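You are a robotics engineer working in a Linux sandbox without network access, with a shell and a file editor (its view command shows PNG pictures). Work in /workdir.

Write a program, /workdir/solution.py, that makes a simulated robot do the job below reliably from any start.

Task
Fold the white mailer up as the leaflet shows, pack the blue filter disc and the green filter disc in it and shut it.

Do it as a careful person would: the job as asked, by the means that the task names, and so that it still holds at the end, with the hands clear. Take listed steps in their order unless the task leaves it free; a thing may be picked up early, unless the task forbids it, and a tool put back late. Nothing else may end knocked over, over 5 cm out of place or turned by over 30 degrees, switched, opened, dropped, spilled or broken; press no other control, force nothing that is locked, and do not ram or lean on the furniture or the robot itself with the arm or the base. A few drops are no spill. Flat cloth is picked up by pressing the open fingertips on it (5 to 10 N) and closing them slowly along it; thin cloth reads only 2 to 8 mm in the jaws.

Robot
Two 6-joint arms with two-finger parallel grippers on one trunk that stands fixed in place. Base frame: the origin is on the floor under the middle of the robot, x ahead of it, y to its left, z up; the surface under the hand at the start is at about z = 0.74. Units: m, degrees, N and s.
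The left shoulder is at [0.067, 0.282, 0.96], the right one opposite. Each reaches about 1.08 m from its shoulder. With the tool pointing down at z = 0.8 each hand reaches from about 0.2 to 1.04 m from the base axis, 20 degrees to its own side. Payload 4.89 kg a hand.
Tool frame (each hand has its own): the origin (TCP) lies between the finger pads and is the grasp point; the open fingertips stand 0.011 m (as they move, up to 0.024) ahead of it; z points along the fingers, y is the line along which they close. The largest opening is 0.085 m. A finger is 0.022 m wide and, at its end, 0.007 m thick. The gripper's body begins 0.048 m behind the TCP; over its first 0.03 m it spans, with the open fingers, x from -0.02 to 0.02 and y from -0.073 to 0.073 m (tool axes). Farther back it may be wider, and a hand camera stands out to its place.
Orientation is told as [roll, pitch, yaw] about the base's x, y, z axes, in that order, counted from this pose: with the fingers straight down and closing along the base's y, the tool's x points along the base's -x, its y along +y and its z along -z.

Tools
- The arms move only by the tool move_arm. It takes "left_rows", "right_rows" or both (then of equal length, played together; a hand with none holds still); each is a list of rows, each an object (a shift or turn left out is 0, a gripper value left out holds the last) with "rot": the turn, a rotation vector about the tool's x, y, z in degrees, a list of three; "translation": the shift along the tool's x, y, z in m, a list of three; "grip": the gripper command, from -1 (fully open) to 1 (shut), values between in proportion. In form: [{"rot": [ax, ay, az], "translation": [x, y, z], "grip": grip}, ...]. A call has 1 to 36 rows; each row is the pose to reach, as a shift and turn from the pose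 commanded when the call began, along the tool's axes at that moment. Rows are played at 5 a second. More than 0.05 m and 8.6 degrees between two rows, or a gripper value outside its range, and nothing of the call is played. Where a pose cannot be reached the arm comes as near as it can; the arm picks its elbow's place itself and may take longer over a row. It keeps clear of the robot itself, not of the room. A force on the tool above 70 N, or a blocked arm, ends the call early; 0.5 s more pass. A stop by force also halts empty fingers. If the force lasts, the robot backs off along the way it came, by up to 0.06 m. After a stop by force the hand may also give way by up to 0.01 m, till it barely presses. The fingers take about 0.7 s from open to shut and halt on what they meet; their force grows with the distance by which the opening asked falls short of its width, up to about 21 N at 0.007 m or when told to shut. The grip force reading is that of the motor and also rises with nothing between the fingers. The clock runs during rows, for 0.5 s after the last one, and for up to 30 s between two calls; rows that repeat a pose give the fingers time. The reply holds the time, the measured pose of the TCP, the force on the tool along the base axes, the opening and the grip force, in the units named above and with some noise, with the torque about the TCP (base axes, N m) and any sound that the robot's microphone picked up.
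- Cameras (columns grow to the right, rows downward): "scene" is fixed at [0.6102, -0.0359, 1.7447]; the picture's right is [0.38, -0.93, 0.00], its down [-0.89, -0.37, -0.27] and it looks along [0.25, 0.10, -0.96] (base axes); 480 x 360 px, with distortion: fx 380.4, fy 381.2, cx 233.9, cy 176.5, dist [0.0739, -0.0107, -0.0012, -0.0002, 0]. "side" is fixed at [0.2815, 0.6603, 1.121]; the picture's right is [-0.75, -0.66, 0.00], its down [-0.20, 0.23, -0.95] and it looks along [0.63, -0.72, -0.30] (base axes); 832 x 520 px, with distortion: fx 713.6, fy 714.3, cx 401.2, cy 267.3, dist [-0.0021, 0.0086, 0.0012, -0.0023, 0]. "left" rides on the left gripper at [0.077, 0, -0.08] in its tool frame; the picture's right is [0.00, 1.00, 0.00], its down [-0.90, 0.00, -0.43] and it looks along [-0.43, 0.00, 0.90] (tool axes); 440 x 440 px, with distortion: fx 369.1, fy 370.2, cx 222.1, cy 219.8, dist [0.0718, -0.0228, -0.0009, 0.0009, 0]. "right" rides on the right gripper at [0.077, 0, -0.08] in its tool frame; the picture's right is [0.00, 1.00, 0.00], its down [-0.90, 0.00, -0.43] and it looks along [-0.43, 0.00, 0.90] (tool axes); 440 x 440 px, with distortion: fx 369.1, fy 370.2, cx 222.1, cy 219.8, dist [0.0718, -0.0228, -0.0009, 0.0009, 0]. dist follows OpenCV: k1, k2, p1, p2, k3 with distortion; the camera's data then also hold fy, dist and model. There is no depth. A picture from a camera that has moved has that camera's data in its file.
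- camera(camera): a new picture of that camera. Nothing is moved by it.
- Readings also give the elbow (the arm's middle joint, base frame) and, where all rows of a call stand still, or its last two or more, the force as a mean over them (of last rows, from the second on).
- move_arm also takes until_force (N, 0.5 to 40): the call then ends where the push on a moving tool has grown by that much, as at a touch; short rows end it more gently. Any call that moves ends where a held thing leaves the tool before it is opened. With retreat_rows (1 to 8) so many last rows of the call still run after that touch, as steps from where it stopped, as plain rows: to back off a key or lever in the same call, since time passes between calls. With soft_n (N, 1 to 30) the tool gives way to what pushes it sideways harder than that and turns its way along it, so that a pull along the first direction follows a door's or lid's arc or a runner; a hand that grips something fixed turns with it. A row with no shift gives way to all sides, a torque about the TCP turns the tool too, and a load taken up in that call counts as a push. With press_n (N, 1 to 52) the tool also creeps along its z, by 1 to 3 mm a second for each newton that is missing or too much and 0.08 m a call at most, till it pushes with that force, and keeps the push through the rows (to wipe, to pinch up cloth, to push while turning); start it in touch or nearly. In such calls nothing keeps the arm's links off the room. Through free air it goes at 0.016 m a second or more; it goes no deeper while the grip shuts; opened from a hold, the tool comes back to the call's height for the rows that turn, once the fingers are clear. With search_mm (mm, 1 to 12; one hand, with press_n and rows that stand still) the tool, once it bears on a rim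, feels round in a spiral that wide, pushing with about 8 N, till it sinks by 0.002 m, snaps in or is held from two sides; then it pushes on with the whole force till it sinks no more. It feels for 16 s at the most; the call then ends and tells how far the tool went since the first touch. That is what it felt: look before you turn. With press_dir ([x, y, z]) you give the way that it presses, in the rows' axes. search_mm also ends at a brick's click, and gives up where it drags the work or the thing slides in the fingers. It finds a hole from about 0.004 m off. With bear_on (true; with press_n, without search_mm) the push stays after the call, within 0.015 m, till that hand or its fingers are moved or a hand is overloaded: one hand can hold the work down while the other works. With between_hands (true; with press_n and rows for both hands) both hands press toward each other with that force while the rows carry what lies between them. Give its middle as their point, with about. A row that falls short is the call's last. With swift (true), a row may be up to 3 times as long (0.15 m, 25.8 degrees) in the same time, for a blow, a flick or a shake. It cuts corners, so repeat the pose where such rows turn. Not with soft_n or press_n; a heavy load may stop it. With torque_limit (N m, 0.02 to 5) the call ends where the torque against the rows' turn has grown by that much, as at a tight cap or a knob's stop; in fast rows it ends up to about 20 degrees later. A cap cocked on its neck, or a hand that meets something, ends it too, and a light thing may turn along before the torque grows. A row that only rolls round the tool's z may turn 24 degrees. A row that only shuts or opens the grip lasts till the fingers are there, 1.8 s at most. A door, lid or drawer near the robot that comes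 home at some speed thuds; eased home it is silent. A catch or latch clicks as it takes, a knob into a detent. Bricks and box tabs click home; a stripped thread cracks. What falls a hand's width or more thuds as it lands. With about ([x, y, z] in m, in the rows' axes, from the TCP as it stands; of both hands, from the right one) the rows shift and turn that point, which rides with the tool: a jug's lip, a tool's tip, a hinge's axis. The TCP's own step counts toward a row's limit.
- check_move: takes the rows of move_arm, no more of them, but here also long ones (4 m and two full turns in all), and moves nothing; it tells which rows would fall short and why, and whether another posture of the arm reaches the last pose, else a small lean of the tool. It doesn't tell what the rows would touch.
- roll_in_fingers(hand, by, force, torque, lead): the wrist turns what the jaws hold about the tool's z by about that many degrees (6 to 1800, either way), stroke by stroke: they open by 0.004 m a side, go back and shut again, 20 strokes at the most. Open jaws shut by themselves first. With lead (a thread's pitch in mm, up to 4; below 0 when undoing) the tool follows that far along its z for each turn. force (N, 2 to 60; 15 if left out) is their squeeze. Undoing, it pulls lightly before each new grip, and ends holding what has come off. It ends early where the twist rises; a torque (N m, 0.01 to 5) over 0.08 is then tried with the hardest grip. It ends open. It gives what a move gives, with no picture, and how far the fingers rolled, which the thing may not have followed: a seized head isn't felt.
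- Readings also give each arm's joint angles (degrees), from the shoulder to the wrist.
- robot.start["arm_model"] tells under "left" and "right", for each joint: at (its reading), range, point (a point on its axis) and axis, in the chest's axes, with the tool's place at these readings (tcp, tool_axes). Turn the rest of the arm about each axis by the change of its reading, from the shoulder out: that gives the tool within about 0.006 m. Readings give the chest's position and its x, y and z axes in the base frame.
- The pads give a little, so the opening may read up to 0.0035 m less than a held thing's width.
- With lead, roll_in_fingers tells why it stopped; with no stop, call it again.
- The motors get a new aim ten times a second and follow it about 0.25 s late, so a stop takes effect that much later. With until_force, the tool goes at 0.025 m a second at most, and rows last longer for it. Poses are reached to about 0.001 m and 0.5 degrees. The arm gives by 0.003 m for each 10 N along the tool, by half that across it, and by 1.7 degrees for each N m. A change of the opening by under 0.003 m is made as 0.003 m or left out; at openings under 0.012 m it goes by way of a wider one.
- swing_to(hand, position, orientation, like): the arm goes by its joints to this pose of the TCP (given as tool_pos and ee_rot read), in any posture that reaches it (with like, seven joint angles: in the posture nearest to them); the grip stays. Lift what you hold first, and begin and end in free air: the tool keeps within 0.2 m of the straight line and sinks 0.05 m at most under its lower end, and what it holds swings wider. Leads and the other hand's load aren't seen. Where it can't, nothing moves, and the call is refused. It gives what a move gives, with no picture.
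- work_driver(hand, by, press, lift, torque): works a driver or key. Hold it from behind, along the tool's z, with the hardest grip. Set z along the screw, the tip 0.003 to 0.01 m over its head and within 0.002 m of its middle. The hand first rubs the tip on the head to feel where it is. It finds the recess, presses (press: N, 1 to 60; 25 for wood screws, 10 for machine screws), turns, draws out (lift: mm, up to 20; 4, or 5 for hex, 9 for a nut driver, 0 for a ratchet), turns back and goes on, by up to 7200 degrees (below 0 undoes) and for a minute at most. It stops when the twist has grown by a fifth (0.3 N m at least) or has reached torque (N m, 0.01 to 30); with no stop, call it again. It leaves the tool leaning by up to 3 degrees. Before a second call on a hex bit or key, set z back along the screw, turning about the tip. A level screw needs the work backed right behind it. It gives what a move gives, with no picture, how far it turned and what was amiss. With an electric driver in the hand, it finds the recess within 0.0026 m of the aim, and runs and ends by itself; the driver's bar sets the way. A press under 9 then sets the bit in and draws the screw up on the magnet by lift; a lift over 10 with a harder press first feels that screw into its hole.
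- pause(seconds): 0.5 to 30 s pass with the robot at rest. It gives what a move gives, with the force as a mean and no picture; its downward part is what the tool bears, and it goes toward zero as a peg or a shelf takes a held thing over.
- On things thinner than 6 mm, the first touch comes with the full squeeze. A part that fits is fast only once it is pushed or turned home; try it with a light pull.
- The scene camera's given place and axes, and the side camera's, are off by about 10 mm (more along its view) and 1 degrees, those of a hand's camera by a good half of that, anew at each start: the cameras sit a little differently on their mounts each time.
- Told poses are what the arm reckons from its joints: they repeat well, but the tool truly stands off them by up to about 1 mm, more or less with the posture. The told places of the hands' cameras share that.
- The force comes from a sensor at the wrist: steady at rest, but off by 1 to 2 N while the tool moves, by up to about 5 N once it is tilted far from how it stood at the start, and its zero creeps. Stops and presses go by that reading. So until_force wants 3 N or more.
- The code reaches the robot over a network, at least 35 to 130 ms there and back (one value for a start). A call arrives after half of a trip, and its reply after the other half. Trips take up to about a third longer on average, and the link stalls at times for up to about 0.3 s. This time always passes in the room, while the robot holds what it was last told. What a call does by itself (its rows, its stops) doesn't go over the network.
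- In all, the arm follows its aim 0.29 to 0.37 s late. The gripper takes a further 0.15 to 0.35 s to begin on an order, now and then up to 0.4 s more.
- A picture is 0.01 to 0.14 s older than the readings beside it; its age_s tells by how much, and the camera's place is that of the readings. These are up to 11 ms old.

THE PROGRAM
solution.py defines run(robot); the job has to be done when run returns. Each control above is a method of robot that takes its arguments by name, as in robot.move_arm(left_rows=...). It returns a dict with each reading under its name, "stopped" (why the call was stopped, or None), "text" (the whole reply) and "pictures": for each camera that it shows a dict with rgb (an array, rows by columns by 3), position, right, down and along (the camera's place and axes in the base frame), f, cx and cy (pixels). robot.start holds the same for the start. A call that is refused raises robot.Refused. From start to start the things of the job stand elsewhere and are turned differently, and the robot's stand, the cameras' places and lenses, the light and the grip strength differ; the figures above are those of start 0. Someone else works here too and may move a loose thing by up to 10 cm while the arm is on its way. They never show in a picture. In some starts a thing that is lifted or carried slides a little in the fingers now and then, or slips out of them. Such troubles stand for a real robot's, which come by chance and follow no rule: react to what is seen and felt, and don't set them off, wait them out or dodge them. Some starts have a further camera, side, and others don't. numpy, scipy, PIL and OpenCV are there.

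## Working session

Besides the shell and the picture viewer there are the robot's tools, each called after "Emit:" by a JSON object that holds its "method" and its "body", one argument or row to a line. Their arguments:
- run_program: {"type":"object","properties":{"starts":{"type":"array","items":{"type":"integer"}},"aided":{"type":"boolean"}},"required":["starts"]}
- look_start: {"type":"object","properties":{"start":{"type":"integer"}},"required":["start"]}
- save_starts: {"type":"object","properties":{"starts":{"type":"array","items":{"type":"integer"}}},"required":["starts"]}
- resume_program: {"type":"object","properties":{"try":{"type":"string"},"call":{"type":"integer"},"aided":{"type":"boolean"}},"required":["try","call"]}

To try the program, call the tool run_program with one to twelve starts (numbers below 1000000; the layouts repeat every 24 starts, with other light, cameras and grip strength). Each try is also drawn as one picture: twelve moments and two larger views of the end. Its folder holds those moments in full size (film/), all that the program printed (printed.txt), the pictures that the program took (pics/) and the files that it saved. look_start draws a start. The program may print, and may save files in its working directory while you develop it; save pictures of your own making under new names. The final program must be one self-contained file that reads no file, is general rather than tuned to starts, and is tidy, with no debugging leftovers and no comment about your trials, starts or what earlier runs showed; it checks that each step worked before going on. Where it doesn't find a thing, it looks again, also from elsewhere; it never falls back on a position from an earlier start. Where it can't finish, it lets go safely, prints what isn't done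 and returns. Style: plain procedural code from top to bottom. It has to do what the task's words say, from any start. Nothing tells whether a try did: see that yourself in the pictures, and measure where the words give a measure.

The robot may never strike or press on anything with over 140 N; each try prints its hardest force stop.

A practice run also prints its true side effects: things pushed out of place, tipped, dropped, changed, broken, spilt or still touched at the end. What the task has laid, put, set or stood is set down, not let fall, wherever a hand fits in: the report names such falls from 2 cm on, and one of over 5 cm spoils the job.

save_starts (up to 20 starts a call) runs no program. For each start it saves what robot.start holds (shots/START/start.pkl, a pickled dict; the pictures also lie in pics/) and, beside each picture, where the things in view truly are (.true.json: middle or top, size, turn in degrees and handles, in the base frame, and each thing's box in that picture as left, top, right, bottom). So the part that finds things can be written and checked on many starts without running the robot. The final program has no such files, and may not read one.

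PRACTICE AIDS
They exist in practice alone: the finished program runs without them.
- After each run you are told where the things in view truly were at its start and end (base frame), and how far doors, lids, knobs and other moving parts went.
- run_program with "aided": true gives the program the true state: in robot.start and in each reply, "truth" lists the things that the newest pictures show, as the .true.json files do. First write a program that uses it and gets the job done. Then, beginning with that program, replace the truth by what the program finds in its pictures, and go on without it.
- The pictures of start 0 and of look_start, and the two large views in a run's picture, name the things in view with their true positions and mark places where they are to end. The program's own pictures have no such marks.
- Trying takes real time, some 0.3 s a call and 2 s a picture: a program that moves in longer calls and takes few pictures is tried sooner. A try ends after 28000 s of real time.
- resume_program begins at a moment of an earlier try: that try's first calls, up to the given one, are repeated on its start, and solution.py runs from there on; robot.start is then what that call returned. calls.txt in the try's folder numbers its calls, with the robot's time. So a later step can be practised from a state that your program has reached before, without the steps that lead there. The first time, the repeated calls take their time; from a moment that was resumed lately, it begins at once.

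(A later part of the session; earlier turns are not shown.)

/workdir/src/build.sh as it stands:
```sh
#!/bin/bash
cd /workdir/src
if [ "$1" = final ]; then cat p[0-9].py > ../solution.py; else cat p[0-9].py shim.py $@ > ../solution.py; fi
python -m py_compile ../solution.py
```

```bash
cd /workdir; ls; ls src dev; wc -l src/*; cat build.sh; cat src/p0.py src/p1.py
```

```text
__pycache__
dev
m1.py
m2.py
pics
runs
shots
solution.py
src
start0
dev:
e1.py
e2.py
e3.py
e4.py
e5.py
e6.py
e7.py
e8.py
kin.py
lib0.py
lib1.py
mont.py
r2.py
r3.py
r4.py
r5.py
r6.py
rect.py
sim.py
st0.py
st1.py
st2.py
st3.py
st4.py
t1.py
t2.py
t3.py
t4.py
t5.py
t6.py
t7.py
t8.py
t9.py
v.sh
v1.py
v2.py

src:
build.sh
p0.py
p1.py
p2.py
p3.py
p4.py
p5.py
p9.py
shim.py
    4 src/build.sh
   48 src/p0.py
  147 src/p1.py
  177 src/p2.py
  282 src/p3.py
  198 src/p4.py
  126 src/p5.py
   26 src/p9.py
   77 src/shim.py
 1085 total
"""Fold the mailer, pack the two filter discs in it and shut it.

The blank is slid square to the table's edge, so that a finger can get under its panels. Card
springs back, so each crease is bent far past its final angle.

Lengths are in mm and angles in degrees. The mailer's frame has its origin on the table under
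the middle of its base, x to the right and y toward the lid. Moves on the mailer are written
for the left hand and are mirrored when the right hand makes them.
"""
import cv2
import numpy as np
from scipy.optimize import least_squares
from scipy.spatial.transform import Rotation

LEFT, RIGHT = -1, 1
NAME = {LEFT: "left", RIGHT: "right"}
X, Y, Z = np.eye(3)
TABLE = 740.0
OPEN = 85.0
state = {}


class Unfinished(Exception):
    """The job cannot go on; the message tells why."""


def need(condition, trouble):
    if not condition:
        raise Unfinished(trouble)


def turn(axis, angle):
    return Rotation.from_rotvec(np.asarray(axis) * angle, degrees=True).as_matrix()


def heading(angle):
    return np.array([np.cos(np.radians(angle)), np.sin(np.radians(angle))])


def wrap(angle):
    return (angle + 180) % 360 - 180


def to_base(points, frame):
    """Base coordinates of points given in a frame (x, y, yaw) that lies on the table."""
    return np.asarray(points, float) @ turn(Z, frame[2]).T + [frame[0], frame[1], TABLE]


# ---------------------------------------------------------------- moving

DOWN = np.diag([-1.0, 1.0, -1.0])
SHOULDER = {LEFT: np.array([60, 420, 960]), RIGHT: np.array([60, -420, 960])}
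ARM_REACH = 915


def reading(hand, name):
    return state["reply"][NAME[hand] + "_" + name]


def measured(hand):
    axes = Rotation.from_euler("xyz", reading(hand, "ee_rot"), degrees=True).as_matrix() @ DOWN
    return 1000 * np.array(reading(hand, "tool_pos"), float), axes


def force(hand):
    return np.array(reading(hand, "wrist_force"), float)


def width(hand):
    return 1000 * reading(hand, "gripper_width")


def between(start, axes):
    return Rotation.from_matrix(start.T @ axes).as_rotvec(degrees=True)


def subdivide(paths, step):
    """Cut the hands' paths into equally many rows, none longer than step or than a row may turn."""
    rows = {hand: [] for hand in paths}
    for i in range(max(map(len, paths.values()))):
        legs = {}
        for hand, path in paths.items():
            start = rows[hand][-1] if rows[hand] else state["aim"][hand]
            place, axes, gap = path[min(i, len(path) - 1)]
            legs[hand] = (start, place - start[0], between(start[1], axes), gap)
        size = max(max(np.linalg.norm(leg[1]) / step, np.linalg.norm(leg[2]) / 8.4) for leg in legs.values())
        count = max(1, int(np.ceil(size - 0.01)))
        for hand, (start, shift, spin, gap) in legs.items():
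            rows[hand] += [(start[0] + shift * k / count, start[1] @ turn(spin, k / count), gap)
                           for k in range(1, count + 1)]
    return rows


def play(paths, step=40, carrying=False, **options):
    """Move hands through poses (place, axes, gap or None); tells whether a touch ended the move."""
    rows = subdivide(paths, step)
    call = {}
    for hand in rows:
        start, start_axes = state["aim"][hand]
        call[NAME[hand] + "_rows"] = [
            {"translation": (start_axes.T @ (place - start) / 1000).tolist(), "rot": between(start_axes, axes).tolist(),
             **({} if gap is None else {"grip": float(1 - 2 * min(gap, OPEN) / OPEN)})}
            for place, axes, gap in rows[hand][:36]]
    reply = state["reply"] = state["robot"].move_arm(**call, **options)
    state["clicked"] |= "click" in str(reply.get("heard"))
    stopped, short = reply["stopped"], False
    for hand in rows:
        wanted, reached = rows[hand][:36][-1][:2], measured(hand)
        miss = np.linalg.norm(wanted[0] - reached[0])
        plain = not stopped and "press_n" not in options
        loaded = plain and miss > 1.5 and np.linalg.norm(force(hand)) > 8
        short |= plain and not loaded and (miss > 20 or np.linalg.norm(between(wanted[1], reached[1])) > 6)
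        state["aim"][hand] = wanted if loaded else reached
    if stopped and "left the tool" in stopped:
        if carrying:
            return True
        done = max(0, int(stopped.split("row ")[1].split()[0]) - 2)
    elif stopped:
        need("until_force" in options, "a hand was stopped: " + stopped)
        return True
    else:
        need(not short, "a hand could not reach its place")
        done = 36
    rest = {hand: rows[hand][done:] for hand in rows}
    return all(rest.values()) and play(rest, 48, carrying, **options)


def lean(camera, angle=0, toward=0):
    """Tool axes: fingers down, the camera toward one heading, the hand leaning toward another."""
    return turn(np.cross(Z, [*heading(toward), 0]), angle) @ turn(Z, camera + 180) @ DOWN


def at(x, y, z, axes, gap=0, offset=(0, 0, 0)):
    """The pose that puts the middle of the fingertips, offset along the tool's axes, at a point."""
    ahead = np.sqrt(57.5 ** 2 - (gap / 2 - 5.7) ** 2) - 33
    return np.array([x, y, z]) - axes @ (offset + ahead * Z), axes, gap


def in_frame(frame, pose):
    return to_base(pose[0], frame), turn(Z, frame[2]) @ pose[1], pose[2]


def on_table(pose):
    return in_frame((0, 0, 0), pose)


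def on_mailer(hand, pose):
    """A pose written for the left hand in the mailer's frame, as this hand takes it."""
    mirror = np.diag([-hand, 1, 1])
    return in_frame(state["frame"], (mirror @ pose[0], mirror @ pose[1] @ np.diag([1, -hand, 1]), pose[2]))


def work(hand, *poses, **options):
    return play({hand: [on_mailer(hand, pose) for pose in poses]}, **options)


def shift(hand, by, gap=None, **options):
    """Move a hand from where it is by a vector of the base frame."""
    place, axes = state["aim"][hand]
    return play({hand: [(place + by, axes, gap)]}, **options)


def grip(hand, gap, rows=2):
    play({hand: [(*state["aim"][hand], gap)] * rows})


def bear_down(hand, newtons):
    """Press straight down and keep pressing while the other hand works."""
    place, axes = state["aim"][hand]
    play({hand: [(place, axes, None)] * 7}, press_n=newtons, bear_on=True, press_dir=(axes.T @ -Z).tolist())
    need(force(hand)[2] > newtons / 2, "the mailer could not be held down")


def stretch(hand, pose):
    """The line from the shoulder to the wrist."""
    return pose[0] - 242 * pose[1][:, 2] - SHOULDER[hand]


def spare_reach(hand, pose):
    return ARM_REACH - np.linalg.norm(stretch(hand, pose))


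def within_reach(hand, pose):
    """A pose in free air, drawn in level toward the shoulder as far as the arm's length demands."""
    line = stretch(hand, pose)
    part = min(1, np.sqrt((ARM_REACH - 25) ** 2 - line[2] ** 2) / np.linalg.norm(line[:2]))
    return pose[0] - (1 - part) * line * [1, 1, 0], pose[1], pose[2]


def raised(hand, height):
    """The hand's pose, taken up to at least this height over the table."""
    place, axes = state["aim"][hand]
    return within_reach(hand, (place + max(0, TABLE + height - place[2]) * Z, axes, None))

cat: build.sh: No such file or directory
```

```bash
cd /workdir; cat src/p2.py src/p3.py
```

```text
# ---------------------------------------------------------------- seeing

def prism(corners, height, spacing=4):
    """An upright body over a counter-clockwise outline, with points and normals along it."""
    corners = np.array(corners, float)
    points, normals = [], []
    for a, b in zip(corners, np.roll(corners, -1, 0)):
        length = np.linalg.norm(b - a)
        for part in np.linspace(0, 1, int(length / spacing) + 1)[1:-1] if spacing else [0.5]:
            points.append([*(a + part * (b - a)), 0])
            normals.append([(b - a)[1] / length, (a - b)[0] / length, 0])
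    return {"corners": corners, "height": height, "points": np.array(points), "normals": np.array(normals)}


def mirrored(right_half):
    return right_half + [(-x, y) for x, y in right_half[::-1]]


def only(shape, keep):
    return {**shape, "points": shape["points"][keep], "normals": shape["normals"][keep]}


SIDE_PANEL = [(126, -52.5), (146.3, -52.5), (153, -48.3), (211.5, -45.2), (211.5, -9.5), (216, -9.5),
              (216, 9.5), (211.5, 9.5), (211.5, 45.2), (153, 48.3), (146.3, 52.5), (126, 52.5)]
BLANK = prism(mirrored([(9, -104), (11, -113), (80, -113), (80, -111), (104, -110.5), (126, -95.5)] + SIDE_PANEL
                       + [(126, 95.5), (104, 110.5), (80, 111), (80, 117), (100, 126), (112, 140), (125.5, 158),
                          (125.5, 187), (72, 207), (67, 214), (67, 250), (62, 263), (48, 270)]), 3)
STRIP = prism(mirrored([(95, -52.5)] + SIDE_PANEL[1:-1] + [(95, 52.5)]), 3)
STRIP = only(STRIP, abs(STRIP["points"][:, 0]) > 95)
BOX = prism(mirrored([(84.7, -53), (84.7, 53)]), 65)
DISC = prism([27.5 * heading(a) for a in range(0, 360, 10)], 18, spacing=0)


CELL = 4
GRID = np.stack(np.meshgrid(np.arange(400, 1300, CELL), np.arange(-700, 700, CELL), [0.0], indexing="ij"), -1)[:, :, 0]
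CARD_OVER_WOOD = np.array([1.17, 1.40, 1.92])


def snap(camera):
    """A new picture, scaled by the table's wood so that white card reads about 1 in each colour."""
    picture = {**state["robot"].camera(camera=camera)["pictures"][camera], "camera": camera}
    rgb = cv2.GaussianBlur(picture["rgb"].astype(np.float32), (0, 0), 0.8) + 4
    table = sample(rgb, project(picture, GRID[70:150, 60:290] + TABLE * Z)).reshape(-1, 3)
    wood = table[table[:, 2] < 0.72 * table[:, 0]]
    if len(wood) > 200:
        state["white"][camera] = np.median(wood, 0) * CARD_OVER_WOOD
    return {**picture, "rgb": np.float32(rgb / state["white"][camera])}


def eye(picture, error=None):
    """The camera's place and axes, corrected by its mounting error (a shift and a turn)."""
    if error is None:
        error = state["mount"][picture["camera"]]
    axes = np.array([picture["right"], picture["down"], picture["along"]], float)
    return 1000 * np.array(picture["position"]) + error[:3] @ axes, turn(error[3:], 1).T @ axes


def project(picture, points, error=None):
    place, axes = eye(picture, error)
    ray = (points - place) @ axes.T
    x, y = (np.clip(ray[..., i] / np.maximum(ray[..., 2], 1), -1.2, 1.2) for i in (0, 1))
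    k1, k2, p1, p2, k3 = picture.get("dist", np.zeros(5))
    r2 = x * x + y * y
    radial = 1 + r2 * (k1 + r2 * (k2 + r2 * k3))
    column = picture["f"] * (x * radial + 2 * p1 * x * y + p2 * (r2 + 2 * x * x)) + picture["cx"]
    row = picture.get("fy", picture["f"]) * (y * radial + p1 * (r2 + 2 * y * y) + 2 * p2 * x * y) + picture["cy"]
    return np.stack([column, row], -1)


def sample(image, pixels):
    """The image at a 2D array of pixel places; NaN outside it."""
    return cv2.remap(image, pixels.astype(np.float32), None, cv2.INTER_LINEAR, borderValue=(np.nan,) * 3)


def colours(picture, points):
    """Masks of what the picture shows at a 2D array of points in the base frame."""
    r, g, b = np.moveaxis(np.log(sample(picture["rgb"], project(picture, points))), -1, 0)
    return {"card": (b - r > -0.22) & (b - r < 0.2) & (g > -0.8),
            "wood": b - r < -0.26,
            "blue": (b - r > 0.25) & (b - g > 0.14) & (g < -0.45),
            "green": (g - r > 0.1) & (g - b > 0.08) & (g < -0.3)}


def search(picture, shape, near, turns):
    """Match the shape's silhouette over the whole table; gives the best frame and its score."""
    seen = colours(picture, GRID + TABLE * Z)
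    view = seen["card"].astype(np.float32) - seen["wood"]
    place = eye(picture)[0]
    best = (-1, near)
    for yaw in near[2] + turns:
        foot = to_base(np.c_[shape["corners"], 0 * shape["corners"][:, 0]], (*near[:2], yaw))
        top = place + (foot + shape["height"] * Z - place) * (place[2] - TABLE) / (place[2] - TABLE - shape["height"])
        inside = np.zeros((161, 161), np.uint8)
        for part in np.linspace(0, 1, 9):
            outline = ((foot + part * (top - foot))[:, :2] - near[:2]) / CELL + 80
            cv2.fillPoly(inside, [np.int32(np.round(outline[:, ::-1] * 8))], 1, shift=3)
        band = cv2.dilate(inside, np.ones((9, 9), np.uint8)) - inside
        score = cv2.filter2D(view, -1, np.float32(inside / inside.sum() - band / band.sum()) / 2,
                             borderType=cv2.BORDER_CONSTANT)
        cell = np.unravel_index(score.argmax(), score.shape)
        if score[cell] > best[0]:
            best = (score[cell], np.array([*GRID[cell][:2], yaw]))
    return best[1], best[0]


def find_outline(picture, shape, frame, reach):
    """Look across the shape's silhouette, up to reach away, for the step from it to the wood."""
    place = eye(picture)[0]
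    points, normals = shape["points"].copy(), shape["normals"] @ turn(Z, frame[2]).T
    points[:, 2] = shape["height"] * (((place - to_base(points, frame)) * normals).sum(1) < 0)
    spots = to_base(points, frame)
    pixels = project(picture, spots)
    across = (project(picture, spots + np.cross(Z, normals)) - pixels) @ [[0, -1], [1, 0]]
    across /= np.linalg.norm(across, axis=1)[:, None] + 1e-9
    across *= np.sign(((project(picture, spots + normals) - pixels) * across).sum(1))[:, None]
    span = max(2, round(reach * picture["f"] / np.linalg.norm(spots - place, axis=1).mean()))
    offsets = np.arange(-span - 3, span + 3.5, 0.5)
    lines = sample(picture["rgb"], pixels[:, None] + offsets[:, None] * across[:, None])
    inner, outer = lines[:, :-12] + lines[:, 2:-10], lines[:, 12:] + lines[:, 10:-2]
    step = np.log(inner[..., 2] / inner[..., 0] * outer[..., 0] / outer[..., 2])
    valid = (step > 0.22) & (inner[..., 2] > (0.5 if shape is DISC else 1) * outer[..., 2])
    tint = np.log(lines[..., 2] / lines[..., 0])
    slope = np.nan_to_num(tint[:, 4:-8] - tint[:, 8:-4])
    rows, best = np.arange(len(points)), (slope * valid).argmax(1)
    found = valid[rows, best] & (best > 0) & (best < slope.shape[1] - 1)
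    before, peak, after = (slope[rows, np.clip(best + k, 0, slope.shape[1] - 1)] for k in (-1, 0, 1))
    shift = offsets[best + 6] + 0.25 * np.clip((after - before) / np.maximum(2 * peak - before - after, 1e-6), -1, 1)
    return points[found], (pixels + shift[:, None] * across)[found], across[found]


def fit(pictures, shape, frame, reaches=(14, 7, 4), calibrate=False):
    """Fit the shape's frame to its outline, and on request the cameras' mounting errors too.

    Gives the frame, the number of outline points that agree with it, and how many mm it could
    be off for each pixel of error.
    """
    cameras = sorted({p["camera"] for p in pictures}) if calibrate else []
    for reach in reaches:
        outlines = [find_outline(p, shape, frame, reach) for p in pictures]
        first = np.array(frame, float)

        def misses(values):
            errors = dict(zip(cameras, values[3:].reshape(-1, 6)))
            parts = [((project(p, to_base(points, values[:3]), errors.get(p["camera"])) - pixels) * across).sum(1)
                     for p, (points, pixels, across) in zip(pictures, outlines)]
            return np.concatenate(parts + [e / [8, 8, 8, 0.8, 0.8, 0.8] for e in errors.values()]
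                                  + [(values[:3] - first) / [100, 100, 30]])

        result = least_squares(misses, np.concatenate([first] + [state["mount"][c] for c in cameras]),
                               loss="cauchy", f_scale=reach / 5, x_scale="jac", max_nfev=25)
        frame = result.x[:3]
        state["mount"].update(zip(cameras, result.x[3:].reshape(-1, 6)))
    count = sum(len(points) for points, _, _ in outlines)
    agree = abs(result.fun[:count]) < 1.2
    slopes = result.jac[:count][agree][:, :3] / [1, 1, 1.75]
    free = 2 if shape is DISC else 3
    doubt = np.linalg.eigvalsh(slopes[:, :free].T @ slopes[:, :free] + 1e-6 * np.eye(free))[0] ** -0.5
    return frame, int(agree.sum()), doubt


def spot_disc(picture, colour):
    """Where the picture shows the disc of this colour lying on the table, or None."""
    mask = np.float32(colours(picture, GRID + (TABLE + 14) * Z)[colour])
    radius = np.hypot(*np.mgrid[-12:13, -12:13]) * CELL
    inside, ring = radius < 29, (radius > 40) & (radius < 50)
    score = cv2.filter2D(mask, -1, np.float32(inside / inside.sum() - 2 * ring / ring.sum()))
    for _ in range(4):
        cell = np.unravel_index(score.argmax(), score.shape)
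        if score[cell] < 0.15:
            break
        frame, count, doubt = fit([picture], DISC, GRID[cell], (10, 5, 3))
        if count >= 16 and doubt < 2:
            return frame[:2]
        score[np.linalg.norm(GRID - GRID[cell], axis=-1) < 50] = 0
    return None


# ---------------------------------------------------------------- finding things

HAND_FOR = {"blue": LEFT, "green": RIGHT}


def survey_pose(hand, x, y, camera=180, height=340):
    return within_reach(hand, on_table(at(x, y, height, lean(camera), OPEN)))


def rough_blank(pictures):
    """The flat blank's frame from the picture that matches it best, or None."""
    matches = [(*search(p, BLANK, np.array([800.0, 0, 0]), np.arange(-180, 180, 4)), p) for p in pictures]
    frame, score, picture = max(matches, key=lambda match: match[1])
    return fit([picture], BLANK, frame)[0] if score > 0.5 else None


def survey():
    """Find the blank, and learn from several views of it how the cameras sit on their mounts."""
    for spread in (0, 350, 150):
        if spread:
            play({hand: [survey_pose(hand, 620, -hand * spread, height=400)] for hand in NAME})
        frame = rough_blank([snap("scene")] + [snap(name) for name in NAME.values() if spread])
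        if frame is not None:
            break
    need(frame is not None, "the mailer was not found")
    x, y, _ = to_base(CENTROID, frame)
    pictures = []
    for back, side, swivel in ((110, 150, 0), (20, 160, 85)):
        play({hand: [survey_pose(hand, x - back, y - hand * side, 180 + hand * swivel)] for hand in NAME})
        pictures += [snap(name) for name in NAME.values()]
    pictures.append(snap("scene"))
    state["frame"], count, _ = fit(pictures, BLANK, frame, (30, 14, 7, 4, 3), calibrate=True)
    note_discs(pictures[::-1])
    return count > 400


def feel_edge():
    """Measure the table's edge by touching it beside the blank."""
    y = to_base(CENTROID, state["frame"])[1] + 300
    axes, rim = lean(180, 20, 180), np.array([-11, 0, 0])

    def probe(x, z):
        return on_table(at(x, y, z, axes, 0, rim))

    for x in (520, 480, 440):
        play({LEFT: [probe(x, 120), probe(x, 20)]})
        if not play({LEFT: [probe(x, -12)]}, step=5, until_force=10):
            break
    for _ in range(4):
        play({LEFT: [probe(x + 250, -12)]}, step=5, until_force=6)
        before = force(LEFT)[0]
        shift(LEFT, 4 * X)
        felt = before - force(LEFT)[0] > 4
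        if felt:
            break
    state["edge"] = x + measured(LEFT)[0][0] - probe(x, -12)[0][0]
    shift(LEFT, -20 * X)
    shift(LEFT, 160 * Z)
    need(felt, "the table's edge was not found")


def stand_by(*hands):
    """Take hands up and out to their own sides."""
    play({hand: [raised(hand, 240), survey_pose(hand, state["edge"] + 20, 50 - hand * 360, height=280)]
          for hand in hands})


def note_discs(pictures):
    """Remember where these pictures show the discs; the last picture that shows one counts."""
    for picture in pictures:
        for colour in HAND_FOR:
            if (place := spot_disc(picture, colour)) is not None:
                state["disc"][colour] = place


def find_disc(colour):
    """Where a disc lies. If that is not known, its hand looks for it over several places."""
    hand = HAND_FOR[colour]
    for x, y in ((680, 300), (780, 150), (560, 400), (780, 400), (700, -100), (560, 100)):
        if colour not in state["disc"]:
            stand_by(-hand)
            play({hand: [raised(hand, 280), survey_pose(hand, x, -hand * y)]})
            note_discs([snap("scene"), snap(NAME[hand])])
    need(colour in state["disc"], "the %s disc was not found" % colour)
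    return state["disc"][colour]


# ---------------------------------------------------------------- handling the discs

def disc_pose(place, z, tilt, gap):
    return on_table(at(*place, z, lean(180, tilt, 180), gap))


def holds_disc(hand):
    return 48 < width(hand) < 59


def pick_disc(colour, tilt):
    """Take a disc by its rim, the hand leaning back by at least tilt; tells whether it is held."""
    hand, place = HAND_FOR[colour], find_disc(colour)
    del state["disc"][colour]
    for height in (170, 55, 55, 55):
        while spare_reach(hand, disc_pose(place, 7, tilt, OPEN)) < 5 and tilt < 45:
            tilt += 3
        above = disc_pose(place - [(height - 7) * np.tan(np.radians(tilt)), 0], height, tilt, OPEN)
        play({hand: [within_reach(hand, above)]})
        seen = spot_disc(snap(NAME[hand]), colour)
        if seen is None:
            return False
        moved, place = np.linalg.norm(seen - place), seen
        if height < 100 and moved < 6:
            break
    play({hand: [disc_pose(place, 26, tilt, OPEN)]})
    if not play({hand: [disc_pose(place, 7, tilt, OPEN)]}, step=5, until_force=10):
        play({hand: [(*disc_pose(place, 7, tilt, 55)[:2], gap) for gap in (60, 0, 0)]})
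    shift(hand, 16 * Z)
    return holds_disc(hand)


def carry(hand, *poses):
    """Move a held disc; stops at once if it slips out, and tells whether it is still held."""
    play({hand: [(place, axes, None) for place, axes, _ in poses]}, step=30, carrying=True)
    return holds_disc(hand)


def set_down(hand, pose):
    """Lower a held disc until it stands, then open the fingers just clear of it."""
    for _ in range(3):
        play({hand: [(pose[0] - 3 * Z, pose[1], None)]}, step=4, until_force=5)
        if measured(hand)[0][2] < pose[0][2] + 4:
            break
    held = holds_disc(hand)
    shift(hand, Z)
    grip(hand, 61, 3)
    return held


# ---------------------------------------------------------------- laying the blank at the edge

CENTROID = np.array([0, 53.0, 0])
NOOKS = {"front": (134.0, -60.5, -45), "back": (134.0, 60.5, 45), "flap": (73.6, 213.5, 35)}
NOOK_PAIRS = [((side, "front"), (-side, kind)) for side in NAME for kind in ("back", "flap")]
FREE_DEPTH = 420


def work_frame(inset=28):
    return np.array([state["edge"] + inset, 70.0, -90.0])


def nook_pose(hand, nook, frame, away=0, z=None):
    """The open hand with one finger's pad in a hollow corner of the blank, or a way off it."""
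    side, kind = nook
    x, y, facing = NOOKS[kind]
    facing = facing if side == RIGHT else 180 - facing
    spot = np.array([side * x, y]) + away * heading(facing)
    if z is None:
        z = -0.3 - np.clip(state["edge"] - to_base([*spot, 0], frame)[0] - 16, 0, 5)
    return in_frame(frame, at(*spot, z, lean(facing - 90 * hand, 6, facing), OPEN, (0, -hand * OPEN / 2, 0)))


def stroke_frames(start, spin):
    """Frames along which the blank slides to a free place, turns there and, if square, goes on."""
    goal = work_frame()
    square = abs(wrap(start[2] + spin - goal[2])) < 0.01
    first, last = to_base(CENTROID, start)[:2], to_base(CENTROID, goal)[:2]
    middle = last + [2 * abs(spin), 0] if square and abs(spin) < 20 else last + [54, 0]
    stops = [[*first, start[2]], [*middle, start[2]], [*middle, start[2] + spin]]
    if square:
        stops.append([*last, start[2] + spin])
    frames = [np.array(start)]
    for a, b in zip(np.array(stops), np.array(stops[1:])):
        for x, y, yaw in np.linspace(a, b, int(max(np.linalg.norm(b[:2] - a[:2]) / 15, abs(b[2] - a[2]) / 5)) + 2)[1:]:
            frames.append(np.array([*to_base(-CENTROID, (x, y, yaw))[:2], yaw]))
    return frames


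def plan_stroke(start):
    """The corners for the two hands, and the frames, that turn the blank farthest toward square."""
    plans = []
    for pair in NOOK_PAIRS:
        nooks = dict(zip(NAME, sorted(pair, key=lambda nook: -nook_pose(LEFT, nook, start)[0][1])))
        for part in np.linspace(1, 0, 13):
            frames, spare = stroke_frames(start, part * wrap(work_frame()[2] - start[2])), np.inf
            for i, frame in list(enumerate(frames))[::-1][::3] + [(0, start)]:
                left, right = (nook_pose(hand, nooks[hand], frame, 6 if i else 20) for hand in NAME)
                depths = np.array([left[0][0], right[0][0]]) - state["edge"]
                spare = min(spare, spare_reach(LEFT, left), spare_reach(RIGHT, right), left[0][1] - right[0][1] - 130,
                            depths.min() + 50, FREE_DEPTH - 50 - depths.max())
            plans.append((100 * part + min(spare, 4) + 3 * min(spare, 0), nooks, frames))
            if spare > 4:
                break
    return max(plans, key=lambda plan: plan[0])[1:]


def swept_points():
    """Points of the table that the blank and the hands pass over in laying and folding it."""
    points, frame = [], state["frame"]
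    for _ in range(4):
        nooks, frames = plan_stroke(frame)
        for frame in frames:
            points.append(to_base(BLANK["points"][::3], frame))
            for hand, nook in nooks.items():
                place, axes, _ = nook_pose(hand, nook, frame, 20)
                points.append(place + np.outer([-55, -25, 0, 25, 55], axes[:, 1]))
        if np.allclose(frame[:2], work_frame()[:2]):
            break
    folding = [(x, y, 0) for x in range(-260, 261, 20) for y in range(-20, 290 if x < 80 else 170, 20)]
    return np.vstack(points + [to_base(folding, work_frame())])[:, :2]


def clear_disc(colour):
    """Set a disc aside, if it lies where the blank or the hands will pass."""
    hand, swept = HAND_FOR[colour], swept_points()

    def room(place):
        return np.linalg.norm(swept - place, axis=1).min() - 27.5

    for _ in range(5):
        place = find_disc(colour)
        if room(place) > 15:
            return
        spots = [np.array([state["edge"] + x, 50 - hand * y]) for x in range(120, 341, 20) for y in range(300, 441, 20)]
        spots = [spot for spot in spots if spare_reach(hand, disc_pose(spot, 7, 12, OPEN)) > 5]
        spot = max(spots, key=lambda spot: min(room(spot), 45) - 0.05 * np.linalg.norm(spot - place))
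        stand_by(-hand)
        if pick_disc(colour, 12):
            axes = state["aim"][hand][1]
            pose = on_table(at(*spot, 7, axes, 55))
            if carry(hand, (pose[0] + 16 * Z, axes, None)) and set_down(hand, pose):
                state["disc"][colour] = spot
        shift(hand, 40 * Z)
        stand_by(hand)
    raise Unfinished("the %s disc could not be set aside" % colour)


def locate_blank():
    """Update the flat blank's frame; searches the whole table if it is not where it was."""
    for _ in range(2):
        pictures = [snap(name) for name in ("scene", *NAME.values())]
        frame, count, doubt = fit(pictures, BLANK, state["frame"])
        if count < 150 and (rough := rough_blank(pictures)) is not None:
            frame, count, doubt = fit(pictures, BLANK, rough)
        if count >= 150:
            state["frame"] = frame
            return pictures
        stand_by(*NAME)
    raise Unfinished("the mailer was lost from sight")


def stroke():
    """Hold the blank between a finger of each hand and slide it, unless it has just been moved."""
    nooks, frames = plan_stroke(state["frame"])
    above = {hand: [within_reach(hand, nook_pose(hand, nook, frames[0], 24, 90))] for hand, nook in nooks.items()}
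    play(above)
    play({hand: [nook_pose(hand, nook, frames[0], 24, 30)] for hand, nook in nooks.items()})
    locate_blank()
    if not near(state["frame"], frames[0], 6, 3):
        play(above)
        return
    play({hand: [nook_pose(hand, nook, frames[0], away) for away in (24, 16, 9, 4)]
          + [nook_pose(hand, nook, frame) for frame in frames + frames[-1:] * 2]
          for hand, nook in nooks.items()}, step=16)
    state["frame"] = frames[-1]
    play({hand: [nook_pose(hand, nook, frames[-1], 5), nook_pose(hand, nook, frames[-1], 8, 25),
                 within_reach(hand, nook_pose(hand, nook, frames[-1], 12, 150))] for hand, nook in nooks.items()})
    note_discs(locate_blank())


def near(frame, other, distance, angle):
    return np.linalg.norm(frame[:2] - other[:2]) < distance and abs(wrap(frame[2] - other[2])) < angle


def lay_blank():
    for _ in range(8):
        for colour in HAND_FOR:
            clear_disc(colour)
        stroke()
        if near(state["frame"], work_frame(), 4, 1.5):
            return
    raise Unfinished("the blank could not be laid at the table's edge")
```

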